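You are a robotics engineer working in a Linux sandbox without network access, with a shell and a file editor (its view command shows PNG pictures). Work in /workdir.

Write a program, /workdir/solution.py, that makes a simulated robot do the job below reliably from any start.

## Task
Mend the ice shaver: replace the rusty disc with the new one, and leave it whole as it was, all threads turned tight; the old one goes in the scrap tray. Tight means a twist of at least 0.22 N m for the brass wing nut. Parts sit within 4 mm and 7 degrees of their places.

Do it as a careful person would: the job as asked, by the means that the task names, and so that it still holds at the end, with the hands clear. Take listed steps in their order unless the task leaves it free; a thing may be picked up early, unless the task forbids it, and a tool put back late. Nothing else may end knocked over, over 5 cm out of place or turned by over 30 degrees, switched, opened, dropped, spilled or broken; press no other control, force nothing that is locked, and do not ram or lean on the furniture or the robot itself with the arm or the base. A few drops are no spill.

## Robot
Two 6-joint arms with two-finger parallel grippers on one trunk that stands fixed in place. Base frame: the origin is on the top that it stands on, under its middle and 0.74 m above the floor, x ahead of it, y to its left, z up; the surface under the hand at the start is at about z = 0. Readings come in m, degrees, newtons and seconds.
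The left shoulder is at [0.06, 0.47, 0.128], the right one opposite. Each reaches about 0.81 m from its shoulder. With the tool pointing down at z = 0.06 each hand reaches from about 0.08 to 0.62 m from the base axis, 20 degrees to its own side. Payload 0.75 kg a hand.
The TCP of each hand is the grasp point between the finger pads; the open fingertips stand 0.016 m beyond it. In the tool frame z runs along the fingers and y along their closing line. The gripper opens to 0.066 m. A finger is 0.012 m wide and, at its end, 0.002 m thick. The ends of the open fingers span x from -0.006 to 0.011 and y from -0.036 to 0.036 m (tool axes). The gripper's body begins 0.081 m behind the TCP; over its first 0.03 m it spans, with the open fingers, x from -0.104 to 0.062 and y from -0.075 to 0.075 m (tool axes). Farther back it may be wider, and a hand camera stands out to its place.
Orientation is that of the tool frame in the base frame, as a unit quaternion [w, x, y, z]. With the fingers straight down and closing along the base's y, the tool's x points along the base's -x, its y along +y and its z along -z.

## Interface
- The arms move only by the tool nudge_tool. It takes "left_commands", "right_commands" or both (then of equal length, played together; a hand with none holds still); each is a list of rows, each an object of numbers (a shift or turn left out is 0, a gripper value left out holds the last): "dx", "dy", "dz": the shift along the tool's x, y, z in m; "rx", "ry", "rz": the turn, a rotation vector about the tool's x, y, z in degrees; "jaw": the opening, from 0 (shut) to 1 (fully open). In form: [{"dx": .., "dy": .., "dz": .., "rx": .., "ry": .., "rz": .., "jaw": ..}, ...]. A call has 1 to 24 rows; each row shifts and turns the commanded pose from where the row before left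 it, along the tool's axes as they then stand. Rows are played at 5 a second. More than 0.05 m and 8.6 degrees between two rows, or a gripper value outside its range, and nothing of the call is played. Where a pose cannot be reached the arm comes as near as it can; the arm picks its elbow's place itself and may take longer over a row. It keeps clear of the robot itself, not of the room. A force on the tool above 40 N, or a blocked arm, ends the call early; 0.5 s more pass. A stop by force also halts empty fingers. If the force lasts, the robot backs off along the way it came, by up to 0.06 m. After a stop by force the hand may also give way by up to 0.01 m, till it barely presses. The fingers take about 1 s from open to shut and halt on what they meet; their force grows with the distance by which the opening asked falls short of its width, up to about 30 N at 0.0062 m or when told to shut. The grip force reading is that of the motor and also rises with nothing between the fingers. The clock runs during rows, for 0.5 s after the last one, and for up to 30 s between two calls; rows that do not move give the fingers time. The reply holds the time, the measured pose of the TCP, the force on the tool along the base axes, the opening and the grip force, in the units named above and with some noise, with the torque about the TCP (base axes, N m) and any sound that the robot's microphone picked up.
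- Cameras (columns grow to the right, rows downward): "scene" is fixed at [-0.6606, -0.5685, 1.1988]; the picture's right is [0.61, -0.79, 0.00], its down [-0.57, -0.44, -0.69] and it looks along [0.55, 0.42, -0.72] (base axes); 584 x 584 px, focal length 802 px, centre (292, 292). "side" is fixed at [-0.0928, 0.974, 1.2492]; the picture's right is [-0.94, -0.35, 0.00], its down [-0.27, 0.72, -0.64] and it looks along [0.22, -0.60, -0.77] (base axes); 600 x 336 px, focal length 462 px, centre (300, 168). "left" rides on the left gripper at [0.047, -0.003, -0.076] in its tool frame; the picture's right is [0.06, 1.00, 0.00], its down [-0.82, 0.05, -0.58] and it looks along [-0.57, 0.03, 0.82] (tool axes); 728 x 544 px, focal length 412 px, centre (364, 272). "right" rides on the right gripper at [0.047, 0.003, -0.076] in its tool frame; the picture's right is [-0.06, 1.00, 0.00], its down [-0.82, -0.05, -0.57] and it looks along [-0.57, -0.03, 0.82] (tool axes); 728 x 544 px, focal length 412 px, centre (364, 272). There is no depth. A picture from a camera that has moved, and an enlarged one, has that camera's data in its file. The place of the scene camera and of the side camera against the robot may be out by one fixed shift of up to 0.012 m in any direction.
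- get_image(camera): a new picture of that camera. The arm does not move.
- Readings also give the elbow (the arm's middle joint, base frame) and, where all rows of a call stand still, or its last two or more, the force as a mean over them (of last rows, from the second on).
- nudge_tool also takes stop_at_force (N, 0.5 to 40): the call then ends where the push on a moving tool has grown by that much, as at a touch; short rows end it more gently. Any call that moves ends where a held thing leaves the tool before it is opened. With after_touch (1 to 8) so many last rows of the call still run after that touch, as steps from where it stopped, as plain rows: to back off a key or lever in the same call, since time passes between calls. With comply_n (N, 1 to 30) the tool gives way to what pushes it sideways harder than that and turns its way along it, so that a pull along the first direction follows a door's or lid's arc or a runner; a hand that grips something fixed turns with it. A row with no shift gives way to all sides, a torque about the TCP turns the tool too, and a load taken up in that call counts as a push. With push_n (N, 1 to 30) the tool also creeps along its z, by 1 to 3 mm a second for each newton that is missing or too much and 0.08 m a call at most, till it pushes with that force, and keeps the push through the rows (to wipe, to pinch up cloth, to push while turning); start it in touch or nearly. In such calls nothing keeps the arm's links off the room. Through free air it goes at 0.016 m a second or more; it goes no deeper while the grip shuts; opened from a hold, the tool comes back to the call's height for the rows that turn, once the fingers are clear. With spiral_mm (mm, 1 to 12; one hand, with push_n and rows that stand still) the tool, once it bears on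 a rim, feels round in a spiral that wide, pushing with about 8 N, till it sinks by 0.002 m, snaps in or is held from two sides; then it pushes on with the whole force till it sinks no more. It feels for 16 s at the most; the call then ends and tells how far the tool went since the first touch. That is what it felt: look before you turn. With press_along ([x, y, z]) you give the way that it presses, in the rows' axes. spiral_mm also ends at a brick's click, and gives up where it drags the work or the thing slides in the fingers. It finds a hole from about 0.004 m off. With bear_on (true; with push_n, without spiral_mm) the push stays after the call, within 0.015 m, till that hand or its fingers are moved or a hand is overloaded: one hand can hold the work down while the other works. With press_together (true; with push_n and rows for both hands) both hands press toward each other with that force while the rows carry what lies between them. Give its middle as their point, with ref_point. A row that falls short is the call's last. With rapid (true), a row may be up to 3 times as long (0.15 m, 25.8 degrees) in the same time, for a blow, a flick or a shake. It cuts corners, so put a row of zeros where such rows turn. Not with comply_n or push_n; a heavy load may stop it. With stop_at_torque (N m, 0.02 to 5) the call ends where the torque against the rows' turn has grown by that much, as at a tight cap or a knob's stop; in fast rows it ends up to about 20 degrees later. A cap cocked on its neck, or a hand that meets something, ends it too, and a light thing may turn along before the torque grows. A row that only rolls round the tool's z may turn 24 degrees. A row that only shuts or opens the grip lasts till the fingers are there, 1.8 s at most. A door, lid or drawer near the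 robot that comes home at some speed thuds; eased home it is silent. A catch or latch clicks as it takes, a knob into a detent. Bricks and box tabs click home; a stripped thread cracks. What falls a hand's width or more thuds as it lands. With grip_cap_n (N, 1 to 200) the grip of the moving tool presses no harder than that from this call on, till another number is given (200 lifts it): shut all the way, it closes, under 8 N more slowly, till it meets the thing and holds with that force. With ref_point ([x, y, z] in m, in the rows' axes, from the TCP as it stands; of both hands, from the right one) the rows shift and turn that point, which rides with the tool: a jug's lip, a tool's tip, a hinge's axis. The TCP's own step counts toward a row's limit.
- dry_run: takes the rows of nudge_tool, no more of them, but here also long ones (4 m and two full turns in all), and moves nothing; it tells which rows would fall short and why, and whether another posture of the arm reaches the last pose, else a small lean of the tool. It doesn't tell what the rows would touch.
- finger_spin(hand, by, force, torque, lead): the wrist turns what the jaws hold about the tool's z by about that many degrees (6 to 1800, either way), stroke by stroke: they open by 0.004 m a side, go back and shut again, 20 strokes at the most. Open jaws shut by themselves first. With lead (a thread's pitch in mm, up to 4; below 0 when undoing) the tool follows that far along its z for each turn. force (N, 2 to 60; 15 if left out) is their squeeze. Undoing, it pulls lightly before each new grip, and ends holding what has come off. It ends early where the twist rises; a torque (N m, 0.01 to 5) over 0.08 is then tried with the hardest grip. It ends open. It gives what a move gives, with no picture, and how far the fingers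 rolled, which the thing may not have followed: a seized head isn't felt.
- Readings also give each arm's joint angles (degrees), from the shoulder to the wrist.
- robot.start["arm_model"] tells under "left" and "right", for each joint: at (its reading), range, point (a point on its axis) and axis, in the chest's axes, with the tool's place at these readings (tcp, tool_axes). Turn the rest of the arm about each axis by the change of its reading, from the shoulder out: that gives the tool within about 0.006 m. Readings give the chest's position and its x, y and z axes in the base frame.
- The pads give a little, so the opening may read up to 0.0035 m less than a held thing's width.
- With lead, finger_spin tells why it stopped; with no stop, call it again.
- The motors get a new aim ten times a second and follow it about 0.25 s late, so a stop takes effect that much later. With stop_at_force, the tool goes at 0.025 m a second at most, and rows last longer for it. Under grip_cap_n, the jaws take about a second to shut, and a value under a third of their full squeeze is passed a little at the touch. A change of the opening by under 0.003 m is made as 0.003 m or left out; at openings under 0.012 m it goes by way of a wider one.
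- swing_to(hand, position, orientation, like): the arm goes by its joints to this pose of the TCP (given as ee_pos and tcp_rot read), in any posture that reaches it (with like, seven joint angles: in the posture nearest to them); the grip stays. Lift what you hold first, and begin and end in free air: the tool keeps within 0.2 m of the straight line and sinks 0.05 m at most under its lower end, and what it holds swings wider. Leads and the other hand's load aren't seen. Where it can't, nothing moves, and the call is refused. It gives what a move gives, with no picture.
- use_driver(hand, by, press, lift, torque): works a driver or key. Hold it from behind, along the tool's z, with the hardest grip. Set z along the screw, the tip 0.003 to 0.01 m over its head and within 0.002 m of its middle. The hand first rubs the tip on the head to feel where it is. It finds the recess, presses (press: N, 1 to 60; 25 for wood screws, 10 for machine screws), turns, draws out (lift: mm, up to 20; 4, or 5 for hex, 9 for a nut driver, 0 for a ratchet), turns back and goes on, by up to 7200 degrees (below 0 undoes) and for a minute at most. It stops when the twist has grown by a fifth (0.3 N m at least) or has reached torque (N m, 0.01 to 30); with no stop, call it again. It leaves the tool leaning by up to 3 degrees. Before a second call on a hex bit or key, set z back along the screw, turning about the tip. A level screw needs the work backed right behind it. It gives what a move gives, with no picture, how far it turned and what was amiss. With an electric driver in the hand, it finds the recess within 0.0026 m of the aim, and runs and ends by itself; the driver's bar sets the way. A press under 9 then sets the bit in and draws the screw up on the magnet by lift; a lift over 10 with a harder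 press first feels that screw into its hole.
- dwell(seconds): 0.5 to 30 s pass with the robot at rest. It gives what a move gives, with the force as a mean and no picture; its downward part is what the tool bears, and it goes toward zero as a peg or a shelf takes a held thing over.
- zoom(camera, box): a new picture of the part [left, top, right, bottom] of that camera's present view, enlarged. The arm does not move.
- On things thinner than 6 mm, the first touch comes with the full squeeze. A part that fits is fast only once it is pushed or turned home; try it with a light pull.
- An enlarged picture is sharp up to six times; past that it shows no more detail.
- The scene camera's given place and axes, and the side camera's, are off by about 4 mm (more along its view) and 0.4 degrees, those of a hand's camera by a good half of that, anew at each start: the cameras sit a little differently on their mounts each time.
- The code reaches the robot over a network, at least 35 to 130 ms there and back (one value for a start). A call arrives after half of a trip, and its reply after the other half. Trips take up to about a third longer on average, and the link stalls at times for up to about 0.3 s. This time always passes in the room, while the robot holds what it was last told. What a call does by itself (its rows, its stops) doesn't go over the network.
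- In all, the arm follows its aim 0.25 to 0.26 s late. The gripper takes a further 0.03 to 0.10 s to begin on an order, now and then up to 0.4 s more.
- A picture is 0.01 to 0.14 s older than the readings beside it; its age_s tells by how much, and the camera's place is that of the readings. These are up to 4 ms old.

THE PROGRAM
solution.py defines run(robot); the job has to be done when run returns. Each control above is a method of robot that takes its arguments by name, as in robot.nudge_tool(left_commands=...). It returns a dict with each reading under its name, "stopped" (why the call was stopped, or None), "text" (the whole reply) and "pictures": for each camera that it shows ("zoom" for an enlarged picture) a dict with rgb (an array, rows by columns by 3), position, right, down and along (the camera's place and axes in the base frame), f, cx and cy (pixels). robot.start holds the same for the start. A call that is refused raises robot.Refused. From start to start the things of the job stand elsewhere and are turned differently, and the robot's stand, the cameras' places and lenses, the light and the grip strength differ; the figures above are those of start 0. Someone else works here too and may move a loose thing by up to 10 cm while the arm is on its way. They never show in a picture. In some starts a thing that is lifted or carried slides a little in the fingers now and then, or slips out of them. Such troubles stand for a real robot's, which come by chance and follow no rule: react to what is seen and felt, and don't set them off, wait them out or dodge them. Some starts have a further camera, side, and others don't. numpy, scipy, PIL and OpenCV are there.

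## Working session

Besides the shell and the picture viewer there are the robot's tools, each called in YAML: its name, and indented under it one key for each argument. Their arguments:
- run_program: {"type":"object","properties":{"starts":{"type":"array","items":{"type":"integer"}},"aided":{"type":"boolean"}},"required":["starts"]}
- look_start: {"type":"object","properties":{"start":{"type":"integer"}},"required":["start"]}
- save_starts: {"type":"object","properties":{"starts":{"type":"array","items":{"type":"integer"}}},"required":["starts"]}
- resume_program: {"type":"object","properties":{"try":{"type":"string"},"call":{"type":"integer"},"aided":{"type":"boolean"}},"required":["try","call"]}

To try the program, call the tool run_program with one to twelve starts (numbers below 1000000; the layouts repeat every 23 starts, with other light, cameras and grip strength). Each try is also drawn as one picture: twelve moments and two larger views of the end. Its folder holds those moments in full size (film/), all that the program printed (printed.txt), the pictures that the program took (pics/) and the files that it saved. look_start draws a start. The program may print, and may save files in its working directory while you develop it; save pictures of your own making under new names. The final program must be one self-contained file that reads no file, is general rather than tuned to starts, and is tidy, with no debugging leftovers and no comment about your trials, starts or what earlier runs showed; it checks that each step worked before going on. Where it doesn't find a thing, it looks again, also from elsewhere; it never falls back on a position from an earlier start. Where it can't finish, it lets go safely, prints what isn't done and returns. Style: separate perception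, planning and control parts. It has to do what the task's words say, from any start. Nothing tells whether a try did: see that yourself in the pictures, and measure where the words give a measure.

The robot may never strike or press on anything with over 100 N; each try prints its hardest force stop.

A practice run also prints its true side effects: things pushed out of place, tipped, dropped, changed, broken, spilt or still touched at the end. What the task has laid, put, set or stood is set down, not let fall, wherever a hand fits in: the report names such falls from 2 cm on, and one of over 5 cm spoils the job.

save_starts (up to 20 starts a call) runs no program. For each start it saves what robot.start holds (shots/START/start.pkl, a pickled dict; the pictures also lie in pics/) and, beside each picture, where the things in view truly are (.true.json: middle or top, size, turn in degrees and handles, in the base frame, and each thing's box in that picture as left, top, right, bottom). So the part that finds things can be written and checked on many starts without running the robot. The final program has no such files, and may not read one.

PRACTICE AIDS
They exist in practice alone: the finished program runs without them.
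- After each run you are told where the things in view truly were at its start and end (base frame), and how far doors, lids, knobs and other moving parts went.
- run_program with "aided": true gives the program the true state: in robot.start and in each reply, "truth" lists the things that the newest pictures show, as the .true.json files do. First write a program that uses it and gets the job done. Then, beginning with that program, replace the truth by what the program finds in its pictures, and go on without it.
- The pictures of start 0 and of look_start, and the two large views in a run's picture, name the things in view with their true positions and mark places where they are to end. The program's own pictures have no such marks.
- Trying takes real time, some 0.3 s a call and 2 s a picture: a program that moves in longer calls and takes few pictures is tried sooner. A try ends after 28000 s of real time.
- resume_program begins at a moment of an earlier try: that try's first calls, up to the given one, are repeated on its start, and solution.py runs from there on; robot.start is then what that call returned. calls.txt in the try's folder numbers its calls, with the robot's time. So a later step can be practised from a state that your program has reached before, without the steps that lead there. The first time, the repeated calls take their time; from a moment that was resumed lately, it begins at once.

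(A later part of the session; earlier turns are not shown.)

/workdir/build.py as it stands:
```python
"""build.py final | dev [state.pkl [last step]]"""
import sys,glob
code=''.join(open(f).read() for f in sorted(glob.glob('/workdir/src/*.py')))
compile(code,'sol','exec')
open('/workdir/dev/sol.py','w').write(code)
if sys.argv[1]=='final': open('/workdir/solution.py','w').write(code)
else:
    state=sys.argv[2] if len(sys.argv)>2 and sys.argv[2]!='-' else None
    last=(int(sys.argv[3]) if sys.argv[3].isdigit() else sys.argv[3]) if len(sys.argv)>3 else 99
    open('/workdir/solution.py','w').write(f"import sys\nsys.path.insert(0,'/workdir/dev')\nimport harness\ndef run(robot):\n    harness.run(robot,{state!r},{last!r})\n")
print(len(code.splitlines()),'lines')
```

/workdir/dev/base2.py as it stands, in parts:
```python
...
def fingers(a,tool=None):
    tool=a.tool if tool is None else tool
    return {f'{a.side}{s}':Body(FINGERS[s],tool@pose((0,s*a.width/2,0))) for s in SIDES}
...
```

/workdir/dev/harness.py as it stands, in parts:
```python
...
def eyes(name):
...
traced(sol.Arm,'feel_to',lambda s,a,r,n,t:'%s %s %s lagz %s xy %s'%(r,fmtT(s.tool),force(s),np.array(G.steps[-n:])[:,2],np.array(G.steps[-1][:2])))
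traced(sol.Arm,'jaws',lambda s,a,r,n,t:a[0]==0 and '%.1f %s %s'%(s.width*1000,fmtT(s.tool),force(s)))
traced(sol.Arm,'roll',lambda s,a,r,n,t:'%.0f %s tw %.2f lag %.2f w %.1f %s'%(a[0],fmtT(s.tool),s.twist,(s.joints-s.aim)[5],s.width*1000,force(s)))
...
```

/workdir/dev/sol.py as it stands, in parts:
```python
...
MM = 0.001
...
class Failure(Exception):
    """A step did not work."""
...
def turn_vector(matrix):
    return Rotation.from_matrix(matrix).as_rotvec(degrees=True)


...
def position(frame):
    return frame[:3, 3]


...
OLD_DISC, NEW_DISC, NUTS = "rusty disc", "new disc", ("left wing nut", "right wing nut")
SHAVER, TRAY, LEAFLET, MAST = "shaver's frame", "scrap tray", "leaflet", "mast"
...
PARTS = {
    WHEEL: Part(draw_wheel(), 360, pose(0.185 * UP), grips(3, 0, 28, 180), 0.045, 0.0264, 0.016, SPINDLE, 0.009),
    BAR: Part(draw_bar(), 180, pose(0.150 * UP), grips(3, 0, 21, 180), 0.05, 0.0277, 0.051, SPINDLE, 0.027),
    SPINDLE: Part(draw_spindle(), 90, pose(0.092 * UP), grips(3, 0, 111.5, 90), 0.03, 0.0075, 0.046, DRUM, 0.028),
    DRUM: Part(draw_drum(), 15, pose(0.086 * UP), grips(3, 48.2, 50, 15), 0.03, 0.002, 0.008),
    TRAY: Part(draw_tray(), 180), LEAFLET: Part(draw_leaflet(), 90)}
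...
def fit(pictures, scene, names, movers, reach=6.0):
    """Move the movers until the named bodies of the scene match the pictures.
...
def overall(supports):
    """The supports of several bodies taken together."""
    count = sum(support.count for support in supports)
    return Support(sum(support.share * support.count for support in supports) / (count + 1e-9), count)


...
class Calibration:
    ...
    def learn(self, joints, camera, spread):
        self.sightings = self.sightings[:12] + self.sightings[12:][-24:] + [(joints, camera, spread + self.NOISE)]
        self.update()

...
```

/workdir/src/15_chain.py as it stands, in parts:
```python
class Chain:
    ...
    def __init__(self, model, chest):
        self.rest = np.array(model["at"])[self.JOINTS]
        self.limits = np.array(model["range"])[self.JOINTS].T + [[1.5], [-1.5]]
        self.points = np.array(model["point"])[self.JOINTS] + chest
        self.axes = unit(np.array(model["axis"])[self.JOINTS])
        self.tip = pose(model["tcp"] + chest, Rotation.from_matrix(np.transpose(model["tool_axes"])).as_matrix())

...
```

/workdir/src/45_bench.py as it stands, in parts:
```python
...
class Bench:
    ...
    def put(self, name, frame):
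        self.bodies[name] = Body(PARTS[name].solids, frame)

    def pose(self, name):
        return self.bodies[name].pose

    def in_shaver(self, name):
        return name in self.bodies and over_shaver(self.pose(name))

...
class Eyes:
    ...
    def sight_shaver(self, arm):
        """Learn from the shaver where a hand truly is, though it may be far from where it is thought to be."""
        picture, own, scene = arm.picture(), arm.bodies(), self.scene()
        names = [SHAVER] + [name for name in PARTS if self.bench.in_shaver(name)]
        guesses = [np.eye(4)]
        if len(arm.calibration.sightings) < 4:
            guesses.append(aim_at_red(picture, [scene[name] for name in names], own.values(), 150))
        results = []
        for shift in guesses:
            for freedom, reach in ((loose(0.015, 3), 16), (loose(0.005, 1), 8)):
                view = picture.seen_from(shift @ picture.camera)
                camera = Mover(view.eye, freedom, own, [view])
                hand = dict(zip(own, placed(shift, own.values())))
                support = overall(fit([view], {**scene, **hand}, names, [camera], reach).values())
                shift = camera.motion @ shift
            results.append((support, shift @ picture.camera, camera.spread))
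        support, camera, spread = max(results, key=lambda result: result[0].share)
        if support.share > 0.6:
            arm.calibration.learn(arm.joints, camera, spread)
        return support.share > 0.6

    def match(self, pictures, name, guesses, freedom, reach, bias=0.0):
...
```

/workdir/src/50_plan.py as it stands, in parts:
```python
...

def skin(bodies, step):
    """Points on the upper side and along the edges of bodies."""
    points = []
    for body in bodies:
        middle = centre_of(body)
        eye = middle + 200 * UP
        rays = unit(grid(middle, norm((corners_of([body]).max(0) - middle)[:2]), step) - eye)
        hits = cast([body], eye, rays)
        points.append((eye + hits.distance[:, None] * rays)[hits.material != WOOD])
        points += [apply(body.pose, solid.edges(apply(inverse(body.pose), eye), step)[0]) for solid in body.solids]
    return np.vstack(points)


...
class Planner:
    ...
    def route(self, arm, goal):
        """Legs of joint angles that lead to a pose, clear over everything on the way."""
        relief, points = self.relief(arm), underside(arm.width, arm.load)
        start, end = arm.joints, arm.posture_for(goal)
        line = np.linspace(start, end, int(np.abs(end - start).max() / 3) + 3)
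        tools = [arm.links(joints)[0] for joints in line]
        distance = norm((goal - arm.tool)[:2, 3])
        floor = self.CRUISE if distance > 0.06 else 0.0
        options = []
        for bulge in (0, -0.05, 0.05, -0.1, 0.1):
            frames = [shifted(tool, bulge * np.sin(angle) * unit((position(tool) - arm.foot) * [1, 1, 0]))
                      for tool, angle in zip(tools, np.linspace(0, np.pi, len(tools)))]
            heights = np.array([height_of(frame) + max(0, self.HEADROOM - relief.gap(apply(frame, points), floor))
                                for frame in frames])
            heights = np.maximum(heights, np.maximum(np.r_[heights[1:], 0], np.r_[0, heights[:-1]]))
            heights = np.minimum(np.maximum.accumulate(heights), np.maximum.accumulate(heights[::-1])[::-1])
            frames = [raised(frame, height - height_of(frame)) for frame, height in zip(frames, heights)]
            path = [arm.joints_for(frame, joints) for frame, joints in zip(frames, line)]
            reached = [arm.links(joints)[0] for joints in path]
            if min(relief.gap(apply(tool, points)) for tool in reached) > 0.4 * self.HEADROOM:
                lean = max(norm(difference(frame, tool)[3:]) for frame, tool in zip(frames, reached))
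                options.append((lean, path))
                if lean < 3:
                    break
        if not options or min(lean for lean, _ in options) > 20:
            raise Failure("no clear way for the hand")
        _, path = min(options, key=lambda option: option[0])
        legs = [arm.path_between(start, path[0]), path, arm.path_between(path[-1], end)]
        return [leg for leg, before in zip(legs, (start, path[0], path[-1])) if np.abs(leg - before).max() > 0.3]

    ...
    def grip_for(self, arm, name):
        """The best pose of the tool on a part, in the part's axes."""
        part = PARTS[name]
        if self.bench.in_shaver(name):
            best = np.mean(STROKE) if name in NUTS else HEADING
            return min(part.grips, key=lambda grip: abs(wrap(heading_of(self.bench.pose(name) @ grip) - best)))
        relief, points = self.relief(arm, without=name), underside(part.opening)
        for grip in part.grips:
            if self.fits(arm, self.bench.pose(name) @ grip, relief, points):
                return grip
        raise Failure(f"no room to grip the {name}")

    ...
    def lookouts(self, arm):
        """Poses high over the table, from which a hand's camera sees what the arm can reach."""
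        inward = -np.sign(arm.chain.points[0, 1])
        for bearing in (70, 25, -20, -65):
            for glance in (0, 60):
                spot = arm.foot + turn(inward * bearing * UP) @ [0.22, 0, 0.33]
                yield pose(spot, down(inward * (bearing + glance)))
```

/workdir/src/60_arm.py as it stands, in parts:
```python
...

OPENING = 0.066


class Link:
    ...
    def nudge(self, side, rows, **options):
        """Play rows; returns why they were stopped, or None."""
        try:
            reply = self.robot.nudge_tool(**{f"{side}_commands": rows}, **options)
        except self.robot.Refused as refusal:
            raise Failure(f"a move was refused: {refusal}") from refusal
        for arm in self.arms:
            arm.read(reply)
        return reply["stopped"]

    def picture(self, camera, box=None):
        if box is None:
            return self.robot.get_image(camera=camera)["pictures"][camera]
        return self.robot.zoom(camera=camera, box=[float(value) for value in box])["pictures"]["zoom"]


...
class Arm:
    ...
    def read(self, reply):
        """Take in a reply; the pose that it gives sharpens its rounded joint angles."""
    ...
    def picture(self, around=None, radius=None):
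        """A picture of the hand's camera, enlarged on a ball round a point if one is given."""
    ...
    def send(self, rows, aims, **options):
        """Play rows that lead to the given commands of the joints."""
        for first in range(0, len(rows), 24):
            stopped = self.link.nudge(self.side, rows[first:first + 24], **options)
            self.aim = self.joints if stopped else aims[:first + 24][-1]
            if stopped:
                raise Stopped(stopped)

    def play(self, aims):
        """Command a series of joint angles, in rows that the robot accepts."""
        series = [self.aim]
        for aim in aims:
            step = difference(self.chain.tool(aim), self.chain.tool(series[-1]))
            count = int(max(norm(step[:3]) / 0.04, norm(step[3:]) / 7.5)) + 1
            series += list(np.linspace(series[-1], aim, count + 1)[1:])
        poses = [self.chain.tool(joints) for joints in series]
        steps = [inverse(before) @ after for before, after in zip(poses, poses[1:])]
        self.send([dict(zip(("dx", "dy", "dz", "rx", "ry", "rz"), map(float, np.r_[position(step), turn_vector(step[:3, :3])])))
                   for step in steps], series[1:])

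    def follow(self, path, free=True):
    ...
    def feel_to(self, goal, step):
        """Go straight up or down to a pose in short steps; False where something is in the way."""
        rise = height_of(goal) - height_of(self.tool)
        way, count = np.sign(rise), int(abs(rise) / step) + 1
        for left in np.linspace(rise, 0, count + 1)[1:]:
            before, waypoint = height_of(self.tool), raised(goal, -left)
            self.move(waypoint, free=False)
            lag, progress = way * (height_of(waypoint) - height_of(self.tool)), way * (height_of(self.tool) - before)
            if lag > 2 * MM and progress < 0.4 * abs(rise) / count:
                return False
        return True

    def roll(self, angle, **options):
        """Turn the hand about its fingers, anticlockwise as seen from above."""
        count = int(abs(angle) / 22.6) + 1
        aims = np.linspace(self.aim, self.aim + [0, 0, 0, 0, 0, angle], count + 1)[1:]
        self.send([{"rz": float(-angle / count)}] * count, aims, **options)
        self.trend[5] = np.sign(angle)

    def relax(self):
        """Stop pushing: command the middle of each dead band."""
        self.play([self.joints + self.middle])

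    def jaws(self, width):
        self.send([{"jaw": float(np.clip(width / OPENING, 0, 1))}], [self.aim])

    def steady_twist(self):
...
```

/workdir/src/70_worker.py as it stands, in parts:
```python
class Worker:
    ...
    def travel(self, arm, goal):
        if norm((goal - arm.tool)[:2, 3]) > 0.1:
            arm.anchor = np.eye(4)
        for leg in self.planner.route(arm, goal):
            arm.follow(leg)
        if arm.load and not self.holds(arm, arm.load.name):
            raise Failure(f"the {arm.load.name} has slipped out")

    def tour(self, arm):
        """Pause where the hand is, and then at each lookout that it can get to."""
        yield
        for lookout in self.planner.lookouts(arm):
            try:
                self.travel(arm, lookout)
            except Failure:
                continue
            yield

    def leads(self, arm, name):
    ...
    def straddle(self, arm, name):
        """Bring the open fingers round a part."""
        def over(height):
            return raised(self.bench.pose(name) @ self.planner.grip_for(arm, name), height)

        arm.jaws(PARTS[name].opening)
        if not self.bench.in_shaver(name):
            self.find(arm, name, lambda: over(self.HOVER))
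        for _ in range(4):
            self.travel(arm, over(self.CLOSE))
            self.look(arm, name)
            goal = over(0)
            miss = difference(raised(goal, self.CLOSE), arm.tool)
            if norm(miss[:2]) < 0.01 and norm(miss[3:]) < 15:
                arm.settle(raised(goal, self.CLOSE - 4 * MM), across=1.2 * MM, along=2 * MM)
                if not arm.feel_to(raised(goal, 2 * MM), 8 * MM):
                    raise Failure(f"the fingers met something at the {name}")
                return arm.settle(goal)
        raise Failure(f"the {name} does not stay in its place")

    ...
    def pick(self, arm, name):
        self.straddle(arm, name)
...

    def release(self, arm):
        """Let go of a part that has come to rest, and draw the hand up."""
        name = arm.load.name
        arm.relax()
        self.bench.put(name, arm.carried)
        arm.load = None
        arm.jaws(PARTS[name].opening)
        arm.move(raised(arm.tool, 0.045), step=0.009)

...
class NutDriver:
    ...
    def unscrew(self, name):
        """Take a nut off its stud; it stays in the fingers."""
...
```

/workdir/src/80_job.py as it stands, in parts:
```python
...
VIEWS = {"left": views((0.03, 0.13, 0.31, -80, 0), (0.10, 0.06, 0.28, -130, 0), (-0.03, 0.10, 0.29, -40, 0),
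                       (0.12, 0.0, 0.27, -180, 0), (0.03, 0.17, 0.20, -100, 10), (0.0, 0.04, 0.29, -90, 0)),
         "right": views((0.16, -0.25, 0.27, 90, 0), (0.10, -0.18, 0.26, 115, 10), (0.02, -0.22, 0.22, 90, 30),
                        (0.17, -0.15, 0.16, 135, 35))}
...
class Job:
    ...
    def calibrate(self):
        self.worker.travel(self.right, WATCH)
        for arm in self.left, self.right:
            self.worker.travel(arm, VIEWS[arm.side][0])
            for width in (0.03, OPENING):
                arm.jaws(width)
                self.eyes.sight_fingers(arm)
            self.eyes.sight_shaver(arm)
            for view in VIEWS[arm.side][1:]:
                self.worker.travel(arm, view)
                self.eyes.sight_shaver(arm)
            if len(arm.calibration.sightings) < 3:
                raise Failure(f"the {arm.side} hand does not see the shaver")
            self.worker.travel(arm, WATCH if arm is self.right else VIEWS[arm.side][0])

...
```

resume_program:
  try: "016_start3"
  call: 282
  aided: true

```text
start 3: the program ran to its end; ended at 404 s after 59 calls; force stops 0; side effects: none; picture: runs/017_start3/film.png
truly, at the start (base frame, m): new disc middle [0.18, 0.316, 0.009], turned -58.0 degrees; ice drum middle [0.13, 0.1, 0.112], turned -90.0 degrees; press spindle middle [0.13, 0.1, 0.146], turned -90.0 degrees; cross bar middle [0.13, 0.1, 0.163], turned -90.0 degrees; hand wheel middle [0.13, 0.099, 0.206], turned -90.0 degrees; brass wing nut middle [0.13, 0.178, 0.174], turned -90.0 degrees; brass wing nut middle [0.13, 0.022, 0.173], turned -90.0 degrees; rusty disc middle [0.13, 0.1, 0.091], turned -90.0 degrees; shave tray top [0.21, -0.27, 0.004], turned -90.0 degrees; shaver leaflet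 middle [0.496, 0.329, 0.133], turned -82.0 degrees; scrap tray middle [0.21, -0.27, 0.011], turned -90.0 degrees
truly, at the end (base frame, m): new disc middle [0.18, 0.316, 0.009], turned -58.0 degrees; ice drum middle [0.13, 0.1, 0.112], turned -90.0 degrees; press spindle middle [0.13, 0.1, 0.146], turned -90.0 degrees; cross bar middle [0.13, 0.1, 0.163], turned -90.0 degrees; hand wheel middle [0.279, 0.18, 0.021], turned -90.0 degrees; brass wing nut middle [0.13, 0.178, 0.174], turned -90.0 degrees; brass wing nut middle [0.015, 0.178, 0.012], turned -112.0 degrees; rusty disc middle [0.13, 0.1, 0.091], turned -90.0 degrees; shave tray top [0.21, -0.27, 0.004], turned -90.0 degrees; scrap tray middle [0.21, -0.27, 0.011], turned -90.0 degrees; shaver leaflet middle [0.496, 0.329, 0.133], turned -82.0 degrees
10.01 103.55   5.08  86.68 -57.62]
  w 392.2 (-5.3 69.1 213.8 h-136.0 t0.8) lag [-0.25 -0.69  0.24  0.83 -0.20  0.20] j [ 76.24 -10.00 103.56   5.08  86.67 -57.62]
move [-0.33 -0.06  1.89] daim [ 0.21  0.02 -1.21 -0.04  0.68  0.20]
    393.0 (-5.3 69.4 216.0 h-136.0 t0.9) lag [-0.03 -0.64 -0.59  0.79 -0.00  0.44] j [ 76.23 -10.03 103.17   5.08  87.15 -57.66]
  w 393.8 (-5.3 69.3 216.2 h-136.0 t0.9) lag [-0.04 -0.64 -0.54  0.80 -0.03  0.43] j [ 76.24 -10.02 103.12   5.07  87.18 -57.66]
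  w 394.5 (-5.3 69.2 216.4 h-136.0 t0.8) lag [-0.05 -0.64 -0.50  0.79 -0.04  0.43] j [ 76.24 -10.03 103.09   5.07  87.19 -57.65]
  w 395.2 (-5.4 69.1 216.6 h-136.0 t0.8) lag [-0.06 -0.62 -0.49  0.78 -0.02  0.42] j [ 76.26 -10.05 103.07   5.08  87.18 -57.64]
move [ 0.75 -0.63 -0.74] daim [-0.42  0.78  0.35 -0.00 -0.42 -0.41]
    396.0 (-5.0 68.1 214.6 h-136.0 t1.1) lag [-0.43 -0.22 -0.13  0.74 -0.33  0.10] j [ 76.20  -9.67 103.07   5.12  87.06 -57.73]
  w 396.8 (-5.0 68.0 214.6 h-136.0 t1.1) lag [-0.43 -0.26 -0.08  0.74 -0.36  0.10] j [ 76.21  -9.62 103.02   5.12  87.09 -57.73]
  w 397.5 (-4.9 67.9 214.6 h-136.0 t1.1) lag [-0.42 -0.28 -0.06  0.75 -0.35  0.10] j [ 76.20  -9.61 103.00   5.11  87.08 -57.74]
  w 398.3 (-4.9 67.8 214.6 h-136.0 t1.1) lag [-0.43 -0.29 -0.05  0.75 -0.35  0.10] j [ 76.20  -9.59 102.99   5.12  87.08 -57.74]
move [ 0.39  0.13 -6.16] daim [-0.05  0.24  1.52  0.04 -1.15 -0.07]
    399.1 (-4.2 67.5 208.9 h-136.2 t1.0) lag [-0.39 -0.15  0.48  0.82 -0.30  0.25] j [ 76.11  -9.49 103.98   5.07  85.88 -57.95]
  w 399.8 (-4.0 67.5 208.6 h-136.1 t1.0) lag [-0.37 -0.18  0.46  0.83 -0.30  0.18] j [ 76.09  -9.46 104.00   5.06  85.89 -57.89]
  w 400.6 (-4.0 67.7 208.4 h-136.1 t1.1) lag [-0.34 -0.21  0.45  0.80 -0.33  0.25] j [ 76.06  -9.43 104.01   5.10  85.91 -57.96]
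  w 401.3 (-4.1 67.5 208.2 h-136.1 t1.1) lag [-0.35 -0.25  0.45  0.80 -0.30  0.25] j [ 76.07  -9.39 104.01   5.10  85.88 -57.95]
move [ 0.73  0.98  3.90] daim [-0.22 -1.42 -1.58 -0.02  1.10 -0.23]
    402.1 (-4.6 69.1 213.0 h-136.1 t0.9) lag [-0.59 -1.17 -0.72  0.77  0.06 -0.01] j [ 76.10  -9.90 103.61   5.11  86.62 -57.93]
  w 402.8 (-4.2 69.5 213.8 h-136.1 t0.9) lag [-0.53 -1.08 -0.66  0.80 -0.04  0.02] j [ 76.03  -9.98 103.54   5.08  86.72 -57.95]
  w 403.6 (-4.2 69.4 214.0 h-136.1 t0.8) lag [-0.53 -1.05 -0.65  0.81 -0.01  0.02] j [ 76.04 -10.01 103.53   5.07  86.69 -57.95]
  w 404.3 (-4.2 69.3 214.3 h-136.1 t0.8) lag [-0.53 -1.04 -0.60  0.81 -0.06  0.01] j [ 76.04 -10.02 103.48   5.07  86.74 -57.95]
```

```bash
cd /workdir && cut -c1-150 runs/017_start3/printed.txt | head -60; awk '$1>=136 && $1<=141' runs/016_start3/trace.txt 2>/dev/null
```

```text
  [ 285   362] travel l (0.0 78.0 230.0 h-135.0 t0.0) 3 calls miss [ 2.7  1.9 -2.3 -0.1 -0.1  0.6] 0.1s
move [-0.07  0.32  6.05] daim [ 0.25 -0.01 -2.09 -0.06  1.24  0.15]
    362.8 (-2.9 76.5 239.6 h-135.6 t0.1) lag [-0.12 -0.91 -0.75  0.77  0.01  0.33] j [ 75.55 -11.93 100.58   4.98  90.71 -57.97]
  w 363.6 (-2.9 76.5 240.0 h-135.6 t0.1) lag [-0.12 -0.87 -0.71  0.78 -0.00  0.33] j [ 75.56 -11.96 100.54   4.97  90.72 -57.97]
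  w 364.3 (-2.5 76.4 239.9 h-135.7 t0.1) lag [-0.08 -0.90 -0.70  0.82  0.02  0.41] j [ 75.52 -11.93 100.52   4.93  90.70 -58.04]
  w 365.1 (-2.5 76.3 240.2 h-135.7 t0.2) lag [-0.08 -0.88 -0.66  0.81  0.03  0.40] j [ 75.52 -11.96 100.49   4.94  90.69 -58.04]
move [-0.27  0.18  3.65] daim [ 0.02  0.74 -0.80 -0.03  0.70 -0.09]
    365.8 (-2.7 76.1 243.5 h-135.5 t0.3) lag [-0.08 -0.10 -0.88  0.73  0.24  0.18] j [ 75.53 -12.00  99.90   4.99  91.18 -57.91]
  w 366.6 (-2.7 76.0 243.7 h-135.5 t0.4) lag [-0.08 -0.10 -0.84  0.73  0.23  0.18] j [ 75.54 -12.00  99.87   4.99  91.19 -57.90]
  w 367.3 (-2.7 75.9 243.9 h-135.5 t0.4) lag [-0.08 -0.10 -0.81  0.73  0.23  0.18] j [ 75.54 -12.00  99.83   4.99  91.20 -57.90]
  w 368.1 (-2.7 75.6 244.3 h-135.5 t0.5) lag [-0.09 -0.12 -0.69  0.72  0.19  0.17] j [ 75.55 -11.98  99.72   5.00  91.23 -57.89]
move [-0.35 -0.63  5.69] daim [ 0.24  1.00 -1.39  0.06  1.05  0.35]
    368.9 (-3.5 73.5 247.6 h-135.5 t0.2) lag [-0.01  0.15 -0.73  0.66  0.05  0.30] j [ 75.71 -11.25  98.36   5.12  92.42 -57.67]
  w 369.6 (-3.9 73.1 247.7 h-135.5 t0.3) lag [-0.10  0.04 -0.60  0.66 -0.03  0.20] j [ 75.80 -11.14  98.24   5.12  92.50 -57.57]
  w 370.4 (-3.9 73.0 247.8 h-135.5 t0.3) lag [-0.11  0.04 -0.58  0.66 -0.03  0.20] j [ 75.81 -11.14  98.21   5.12  92.50 -57.57]
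  w 371.1 (-3.7 73.0 247.8 h-135.5 t0.2) lag [-0.08  0.03 -0.57  0.67 -0.02  0.21] j [ 75.78 -11.13  98.21   5.11  92.50 -57.58]
move [ 0.02 -1.16 -6.11] daim [-0.00  0.55  1.63  0.11 -1.32  0.06]
    371.9 (-3.7 71.4 241.6 h-135.5 t0.4) lag [-0.14  0.19  0.26  0.79 -0.37  0.29] j [ 75.84 -10.75  99.01   5.10  91.52 -57.60]
  w 372.6 (-3.8 70.8 241.0 h-135.6 t0.4) lag [-0.18  0.10  0.24  0.77 -0.24  0.28] j [ 75.87 -10.66  99.03   5.12  91.39 -57.59]
  w 373.4 (-3.8 70.8 240.8 h-135.6 t0.4) lag [-0.18  0.07  0.23  0.77 -0.25  0.28] j [ 75.87 -10.63  99.04   5.12  91.40 -57.59]
  w 374.1 (-3.8 70.9 240.6 h-135.6 t0.4) lag [-0.17  0.09  0.18  0.77 -0.22  0.28] j [ 75.87 -10.64  99.09   5.12  91.37 -57.59]
move [-0.37 -0.27 -6.16] daim [ 0.28 -0.52  1.15  0.01 -1.24  0.15]
    374.9 (-4.8 70.0 237.0 h-135.7 t0.3) lag [-0.11 -0.45  0.67  0.77 -0.64  0.31] j [ 76.08 -10.62  99.76   5.13  90.54 -57.47]
  w 375.6 (-4.8 70.0 236.9 h-135.7 t0.3) lag [-0.11 -0.46  0.65  0.77 -0.63  0.31] j [ 76.08 -10.61  99.77   5.13  90.54 -57.47]
  w 376.4 (-4.8 70.1 236.7 h-135.7 t0.4) lag [-0.11 -0.45  0.60  0.77 -0.60  0.31] j [ 76.08 -10.62  99.82   5.13  90.51 -57.47]
  w 377.1 (-4.8 70.1 236.6 h-135.7 t0.4) lag [-0.11 -0.45  0.59  0.77 -0.59  0.31] j [ 76.08 -10.62  99.83   5.13  90.50 -57.47]
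move [ 0.21  0.52 -6.06] daim [-0.31 -0.81  1.13  0.01 -1.06 -0.31]
    377.9 (-5.0 70.6 230.4 h-135.7 t0.3) lag [-0.44 -1.16  0.43  0.79 -0.44  0.05] j [ 76.10 -10.72 101.12   5.12  89.29 -57.51]
  w 378.7 (-5.0 70.8 230.3 h-135.7 t0.3) lag [-0.45 -1.11  0.36  0.82 -0.41  0.04] j [ 76.12 -10.77 101.19   5.09  89.25 -57.51]
  w 379.4 (-5.0 70.8 230.3 h-135.8 t0.3) lag [-0.44 -1.09  0.34  0.80 -0.37  0.15] j [ 76.10 -10.79 101.21   5.11  89.21 -57.62]
  w 380.2 (-5.0 70.9 230.2 h-135.8 t0.3) lag [-0.44 -1.11  0.34  0.80 -0.41  0.18] j [ 76.10 -10.77 101.21   5.11  89.25 -57.64]
move [-0.33  0.18 -2.55] daim [ 0.42  0.63  0.63 -0.02 -0.54  0.20]
    380.9 (-5.6 70.7 227.5 h-135.9 t0.2) lag [-0.13 -0.41  0.39  0.78 -0.30  0.35] j [ 76.22 -10.84 101.80   5.11  88.60 -57.61]
  w 381.7 (-5.7 70.8 227.0 h-135.9 t0.2) lag [-0.16 -0.42  0.30  0.80 -0.24  0.34] j [ 76.25 -10.84 101.88   5.09  88.54 -57.60]
  w 382.4 (-5.6 70.5 226.6 h-136.0 t0.3) lag [-0.18 -0.51  0.32  0.84 -0.23  0.33] j [ 76.27 -10.74 101.86   5.05  88.53 -57.59]
  w 383.2 (-5.7 70.6 226.4 h-135.9 t0.3) lag [-0.16 -0.51  0.28  0.79 -0.22  0.34] j [ 76.25 -10.74 101.90   5.10  88.52 -57.60]
move [ 0.05 -0.37 -3.46] daim [-0.09  0.89  0.70 -0.00 -0.80 -0.13]
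    383.9 (-5.3 69.4 220.7 h-135.9 t0.5) lag [-0.23 -0.04  0.31  0.79 -0.16  0.24] j [ 76.22 -10.33 102.57   5.10  87.66 -57.64]
  w 384.7 (-5.3 69.4 220.3 h-136.0 t0.5) lag [-0.23 -0.05  0.25  0.79 -0.09  0.24] j [ 76.22 -10.32 102.64   5.09  87.59 -57.64]
  w 385.4 (-5.6 69.3 220.2 h-136.0 t0.5) lag [-0.28 -0.04  0.22  0.76 -0.06  0.22] j [ 76.27 -10.32 102.67   5.12  87.56 -57.62]
  w 386.2 (-5.6 69.4 220.1 h-135.9 t0.6) lag [-0.29 -0.07  0.22  0.79 -0.10  0.16] j [ 76.28 -10.30 102.66   5.10  87.60 -57.56]
move [ 0.11 -0.50  1.40] daim [ 0.03  0.26 -1.14 -0.01  0.48  0.04]
    386.9 (-5.4 69.0 220.0 h-136.0 t0.8) lag [-0.25 -0.05 -0.70  0.79  0.16  0.25] j [ 76.27 -10.06 102.44   5.09  87.82 -57.61]
  w 387.7 (-5.4 68.9 220.2 h-136.0 t0.8) lag [-0.22 -0.03 -0.68  0.76  0.17  0.27] j [ 76.24 -10.08 102.41   5.12  87.81 -57.63]
  w 388.5 (-5.4 68.8 220.3 h-136.0 t0.8) lag [-0.22 -0.05 -0.63  0.76  0.15  0.27] j [ 76.24 -10.05 102.37   5.13  87.83 -57.63]
  w 389.2 (-5.4 68.7 220.4 h-136.0 t0.7) lag [-0.22 -0.06 -0.61  0.75  0.15  0.27] j [ 76.24 -10.05 102.35   5.13  87.83 -57.62]
move [-0.08  0.27 -5.89] daim [-0.03 -0.58  2.06  0.03 -1.51 -0.07]
    390.0 (-5.4 69.0 214.5 h-136.0 t0.8) lag [-0.27 -0.70  0.39  0.82 -0.33  0.19] j [ 76.26  -9.99 103.42   5.09  86.80 -57.61]
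  w 390.7 (-5.4 69.1 214.0 h-136.0 t0.8) lag [-0.27 -0.69  0.28  0.82 -0.24  0.19] j [ 76.25 -10.00 103.52   5.09  86.71 -57.62]
  w 391.5 (-5.3 69.1 213.9 h-136.0 t0.8) lag [-0.25 -0.68  0.25  0.83 -0.21  0.20] j [ 76.24 -10.01 103.55   5.08  86.68 -57.62]
  w 392.2 (-5.3 69.1 213.8 h-136.0 t0.8) lag [-0.25 -0.69  0.24  0.83 -0.20  0.20] j [ 76.24 -10.00 103.56   5.08  86.67 -57.62]
move [-0.33 -0.06  1.89] daim [ 0.21  0.02 -1.21 -0.04  0.68  0.20]
    393.0 (-5.3 69.4 216.0 h-136.0 t0.9) lag [-0.03 -0.64 -0.59  0.79 -0.00  0.44] j [ 76.23 -10.03 103.17   5.08  87.15 -57.66]
  w 393.8 (-5.3 69.3 216.2 h-136.0 t0.9) lag [-0.04 -0.64 -0.54  0.80 -0.03  0.43] j [ 76.24 -10.02 103.12   5.07  87.18 -57.66]
  w 394.5 (-5.3 69.2 216.4 h-136.0 t0.8) lag [-0.05 -0.64 -0.50  0.79 -0.04  0.43] j [ 76.24 -10.03 103.09   5.07  87.19 -57.65]
  w 395.2 (-5.4 69.1 216.6 h-136.0 t0.8) lag [-0.06 -0.62 -0.49  0.78 -0.02  0.42] j [ 76.26 -10.05 103.07   5.08  87.18 -57.64]
move [ 0.75 -0.63 -0.74] daim [-0.42  0.78  0.35 -0.00 -0.42 -0.41]
    396.0 (-5.0 68.1 214.6 h-136.0 t1.1) lag [-0.43 -0.22 -0.13  0.74 -0.33  0.10] j [ 76.20  -9.67 103.07   5.12  87.06 -57.73]
  w 396.8 (-5.0 68.0 214.6 h-136.0 t1.1) lag [-0.43 -0.26 -0.08  0.74 -0.36  0.10] j [ 76.21  -9.62 103.02   5.12  87.09 -57.73]
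  w 397.5 (-4.9 67.9 214.6 h-136.0 t1.1) lag [-0.42 -0.28 -0.06  0.75 -0.35  0.10] j [ 76.20  -9.61 103.00   5.11  87.08 -57.74]
```

```bash
cd /workdir && python3 - <<'E'
def sub(f,a,b):
    s=open(f).read(); assert s.count(a)==1,(f,a,s.count(a)); open(f,'w').write(s.replace(a,b))
sub('src/15_chain.py','[[1.5], [-1.5]]','[[4], [-4]]')
sub('src/60_arm.py','''        return reply["stopped"]
''','''        return reply["stopped"] or ("out of reach" if "out of reach" in reply["text"] else None)
''')
sub('src/60_arm.py','''            if lag > 2 * MM and progress < 0.4 * abs(rise) / count:''','''            if lag > 3.5 * MM and progress < 0.5 * abs(rise) / count:''')
sub('src/60_arm.py','''    def play(self, aims):
        """Command a series of joint angles, in rows that the robot accepts."""''','''    def play(self, aims, jaw=None):
        """Command a series of joint angles, in rows that the robot accepts, and then perhaps the jaws."""''')
sub('src/60_arm.py','''        self.send([dict(zip(("dx", "dy", "dz", "rx", "ry", "rz"), map(float, np.r_[position(step), turn_vector(step[:3, :3])])))
                   for step in steps], series[1:])
''','''        rows = [dict(zip(ROW, [*position(step).tolist(), *turn_vector(step[:3, :3]).tolist()])) for step in steps]
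        self.send(rows + ([] if jaw is None else [{"jaw": jaw}]), series[1:])
''')
sub('src/60_arm.py','''        self.send([{"jaw": float(np.clip(width / OPENING, 0, 1))}], [self.aim])
''','''        """Stop pushing, and open or shut the fingers."""
        self.play([self.joints + self.middle], jaw=float(np.clip(width / OPENING, 0, 1)))
''')
sub('src/60_arm.py','OPENING = 0.066\n','OPENING = 0.066\nROW = ("dx", "dy", "dz", "rx", "ry", "rz")\n')
sub('src/70_worker.py','''        arm.relax()
        arm.jaws(PARTS[name].opening)
        arm.roll(heading''','''        arm.jaws(PARTS[name].opening)
        arm.roll(heading''')
sub('src/70_worker.py','''        arm.relax()
        self.bench.put(name, arm.carried)''','''        self.bench.put(name, arm.carried)''')
sub('src/70_worker.py','''    def tour(self, arm):
        """Pause where the hand is, and then at each lookout that it can get to."""
        yield
        for lookout in self.planner.lookouts(arm):
            try:
                self.travel(arm, lookout)
            except Failure:
                continue
            yield
''','''    def visits(self, arm, goals):
        """Pause at each of the poses to which there is a clear way."""
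        for goal in goals:
            try:
                self.travel(arm, goal)
            except NoWay:
                continue
            yield

    def tour(self, arm):
        """Pause where the hand is, and then at the lookouts."""
        yield
        yield from self.visits(arm, self.planner.lookouts(arm))
''')
sub('src/50_plan.py','''raise Failure("no clear way for the hand")''','''raise NoWay("no clear way for the hand")''')
sub('src/50_plan.py','''def skin(bodies, step):''','''class NoWay(Failure):
    """There is no route to a pose."""


def skin(bodies, step):''')
sub('src/80_job.py','''            for view in VIEWS[arm.side][1:]:
                self.worker.travel(arm, view)
                self.eyes.sight_shaver(arm)
''','''            for _ in self.worker.visits(arm, VIEWS[arm.side][1:]):
                self.eyes.sight_shaver(arm)
''')
sub('src/80_job.py','(0.02, -0.22, 0.22, 90, 30)','(0.12, -0.24, 0.15, 100, 35)')
sub('src/45_bench.py','''                support = overall(fit([view], {**scene, **hand}, names, [camera], reach).values())
                shift = camera.motion @ shift
            results.append((support, shift @ picture.camera, camera.spread))
        support, camera, spread = max(results, key=lambda result: result[0].share)
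        if support.share > 0.6:
            arm.calibration.learn(arm.joints, camera, spread)
        return support.share > 0.6
''','''                support = fit([view], {**scene, **hand}, names, [camera], reach)[SHAVER]
                shift = camera.motion @ shift
            results.append((support, shift @ picture.camera, camera.spread))
        support, camera, spread = max(results, key=lambda result: result[0].share)
        seen = support.share > 0.6 and support.count > 60
        if seen:
            arm.calibration.learn(arm.joints, camera, spread)
        return seen
''')
sub('src/80_job.py','''        if self.bench.in_shaver(name):
            self.driver.unscrew(name) if name in NUTS else self.worker.pick(self.left, name)
''','''        if self.bench.in_shaver(name) and name in NUTS:
            self.driver.unscrew(name)
        elif self.bench.in_shaver(name):
            self.worker.pick(self.left, name)
''')
sub('dev/harness.py',"lambda s,a,r,n,t:a[0]==0 and","lambda s,a,r,n,t:a[0]==0 and")
E
python3 build.py dev /workdir/runs/016_start3/state_5.pkl 10
```

```text
1971 lines
```

resume_program:
  try: "016_start3"
  call: 282
  aided: true

```text
start 3: the program ran to its end; ended at 729 s after 319 calls; force stops 0; side effects: none; picture: runs/018_start3/film.png
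truly, at the start (base frame, m): new disc middle [0.18, 0.316, 0.009], turned -58.0 degrees; ice drum middle [0.13, 0.1, 0.112], turned -90.0 degrees; press spindle middle [0.13, 0.1, 0.146], turned -90.0 degrees; cross bar middle [0.13, 0.1, 0.163], turned -90.0 degrees; hand wheel middle [0.13, 0.099, 0.206], turned -90.0 degrees; brass wing nut middle [0.13, 0.178, 0.174], turned -90.0 degrees; brass wing nut middle [0.13, 0.022, 0.173], turned -90.0 degrees; rusty disc middle [0.13, 0.1, 0.091], turned -90.0 degrees; shave tray top [0.21, -0.27, 0.004], turned -90.0 degrees; shaver leaflet middle [0.496, 0.329, 0.133], turned -82.0 degrees; scrap tray middle [0.21, -0.27, 0.011], turned -90.0 degrees
truly, at the end (base frame, m): new disc middle [0.18, 0.316, 0.009], turned -58.0 degrees; ice drum middle [0.305, 0.395, 0.026], turned -90.0 degrees; press spindle middle [0.307, 0.29, 0.054], turned -88.0 degrees; cross bar middle [-0.034, 0.238, 0.013], turned -91.0 degrees; hand wheel middle [0.279, 0.18, 0.021], turned -90.0 degrees; brass wing nut middle [0.04, 0.238, 0.012], turned 67.0 degrees; brass wing nut middle [0.015, 0.178, 0.012], turned -112.0 degrees; rusty disc middle [0.211, -0.27, 0.013], turned 90.0 degrees; shave tray top [0.21, -0.27, 0.004], turned -90.0 degrees; scrap tray middle [0.21, -0.27, 0.011], turned -90.0 degrees; shaver leaflet middle [0.496, 0.329, 0.133], turned -82.0 degrees
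[ 4.4 -7.9 11.9] lagz [-0.1  2.2 -0.1 -2.3 -4.7] xy [-1.4  1.4]
  [ 552   656] locate l rusty disc True (150.1 -102.2 0.4 y29.8 t0.1) true(150 -102 0 y30 t0) err(0.1 -0.2 -0.0 y-0) | disc 0.93/347 0.2s
== 10 put the rusty disc in the scrap tray (call 552, 227 s real)
  [ 554   663] travel l (7.8 160.3 330.0 h-70.0 t0.0) 2 calls miss [ 3.5 -4.2 -1.6  1.4  0.5  0.1] 0.1s
  [ 556   668] travel r (77.3 -421.9 159.5 h90.0 t0.0) 2 calls miss [-2.6  3.1  2.1  0.1  0.1 -0.7] 0.1s
  [ 557   668] locate r scrap tray True (80.8 -371.3 1.1 y-0.3 t0.4) true(80 -370 0 y0 t0) err(0.9 -1.3 1.1 y-0) | 0.68 0.68 0.68 0.34 0.17 0.16 0.18 0.31 0.62 0.31 0.24 0.19 0.21 0.28 /284 0.9s
  [ 563   685] travel r (151.6 -104.8 113.9 h-60.2 t0.1) 5 calls miss [ 2.2  5.9  7.5  1.7 -0.5  0.8] 0.2s
  [ 564   685] locate r rusty disc True (153.2 -102.9 -0.0 y29.6 t0.2) true(150 -102 0 y30 t0) err(3.2 -0.9 -0.4 y-0) | disc 0.90/287 0.2s
  [ 566   688] travel r (154.6 -105.4 53.5 h-60.4 t0.2) 2 calls miss [-0.4  0.7  0.2  0.1 -0.1  0.2] 0.1s
  [ 567   688] locate r rusty disc True (152.6 -102.6 0.7 y29.6 t0.2) true(150 -102 0 y30 t0) err(2.5 -0.6 0.3 y-0) | disc 0.95/361 0.2s
  [ 571   692] settle 4 [-0.0 -0.3  1.2  0.0 -0.1 -0.3]
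  [ 574   694] feel_to True (154.1 -105.4 27.8 h-60.5 t0.3) F[ 1.1  1.8  4.1] lagz [-3.1 -2.2 -1.6] xy [-0.1  0.2]
  [ 579   698] settle 5 [-0.2  0.5  1.0 -0.3  0.1  0.0]
  [ 580   699] jaws 15.4 (154.0 -106.2 23.2 h-60.5 t0.2) F[ 1.0  0.5 -0.5]
  [ 582   701] check_load r rusty disc  (153.0 -102.7 47.1 y29.5 t0.4) true(151 -102 46 y30 t0) err(2.0 -0.6 0.7 y-0) grip (-0.1 -4.0 22.5 h-90.2 t0.1) | disc 0.85/369 0.2s
  [ 587   718] travel r (80.9 -367.3 62.5 h89.6 t0.1) 5 calls miss [-4.1  4.1 -0.5  0.3 -0.1  0.4] 0.3s
  [ 588   718] locate r scrap tray True (81.3 -369.8 -0.3 y-0.2 t0.3) true(80 -370 0 y0 t0) err(1.3 0.3 -0.3 y-0) grip (-0.1 -4.0 22.5 h-90.2 t0.1) | tray 0.74/117 0.2s
  [ 589   718] check_load r rusty disc  (84.9 -375.5 40.7 y179.2 t0.1) true(84 -376 39 y179 t0) err(0.9 0.5 1.3 y0) grip (-0.1 -4.1 22.4 h-90.1 t0.4) | disc 0.85/369 0.2s
  [ 591   720] settle 2 [-0.1 -0.6  0.2 -0.0  0.1 -0.0]
  [ 593   722] settle 1 [-0.4 -0.7 -0.2  0.1  0.4 -0.2]
  [ 598   726] feel_to False (82.6 -365.7 26.8 h89.8 t0.3) F[-3.4 -3.9 20.8] lagz [ 0.9 -0.1 -0.5 -2.6 -4.5] xy [-1.1  0.1]
  [ 601   729] locate r rusty disc True (82.2 -370.1 5.5 y179.8 t0.2) true(81 -370 4 y-180 t0) err(1.2 -0.1 1.1 y-0) | disc 0.96/332 0.2s
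== 11 fit the new disc (call 601, 280 s real)
```

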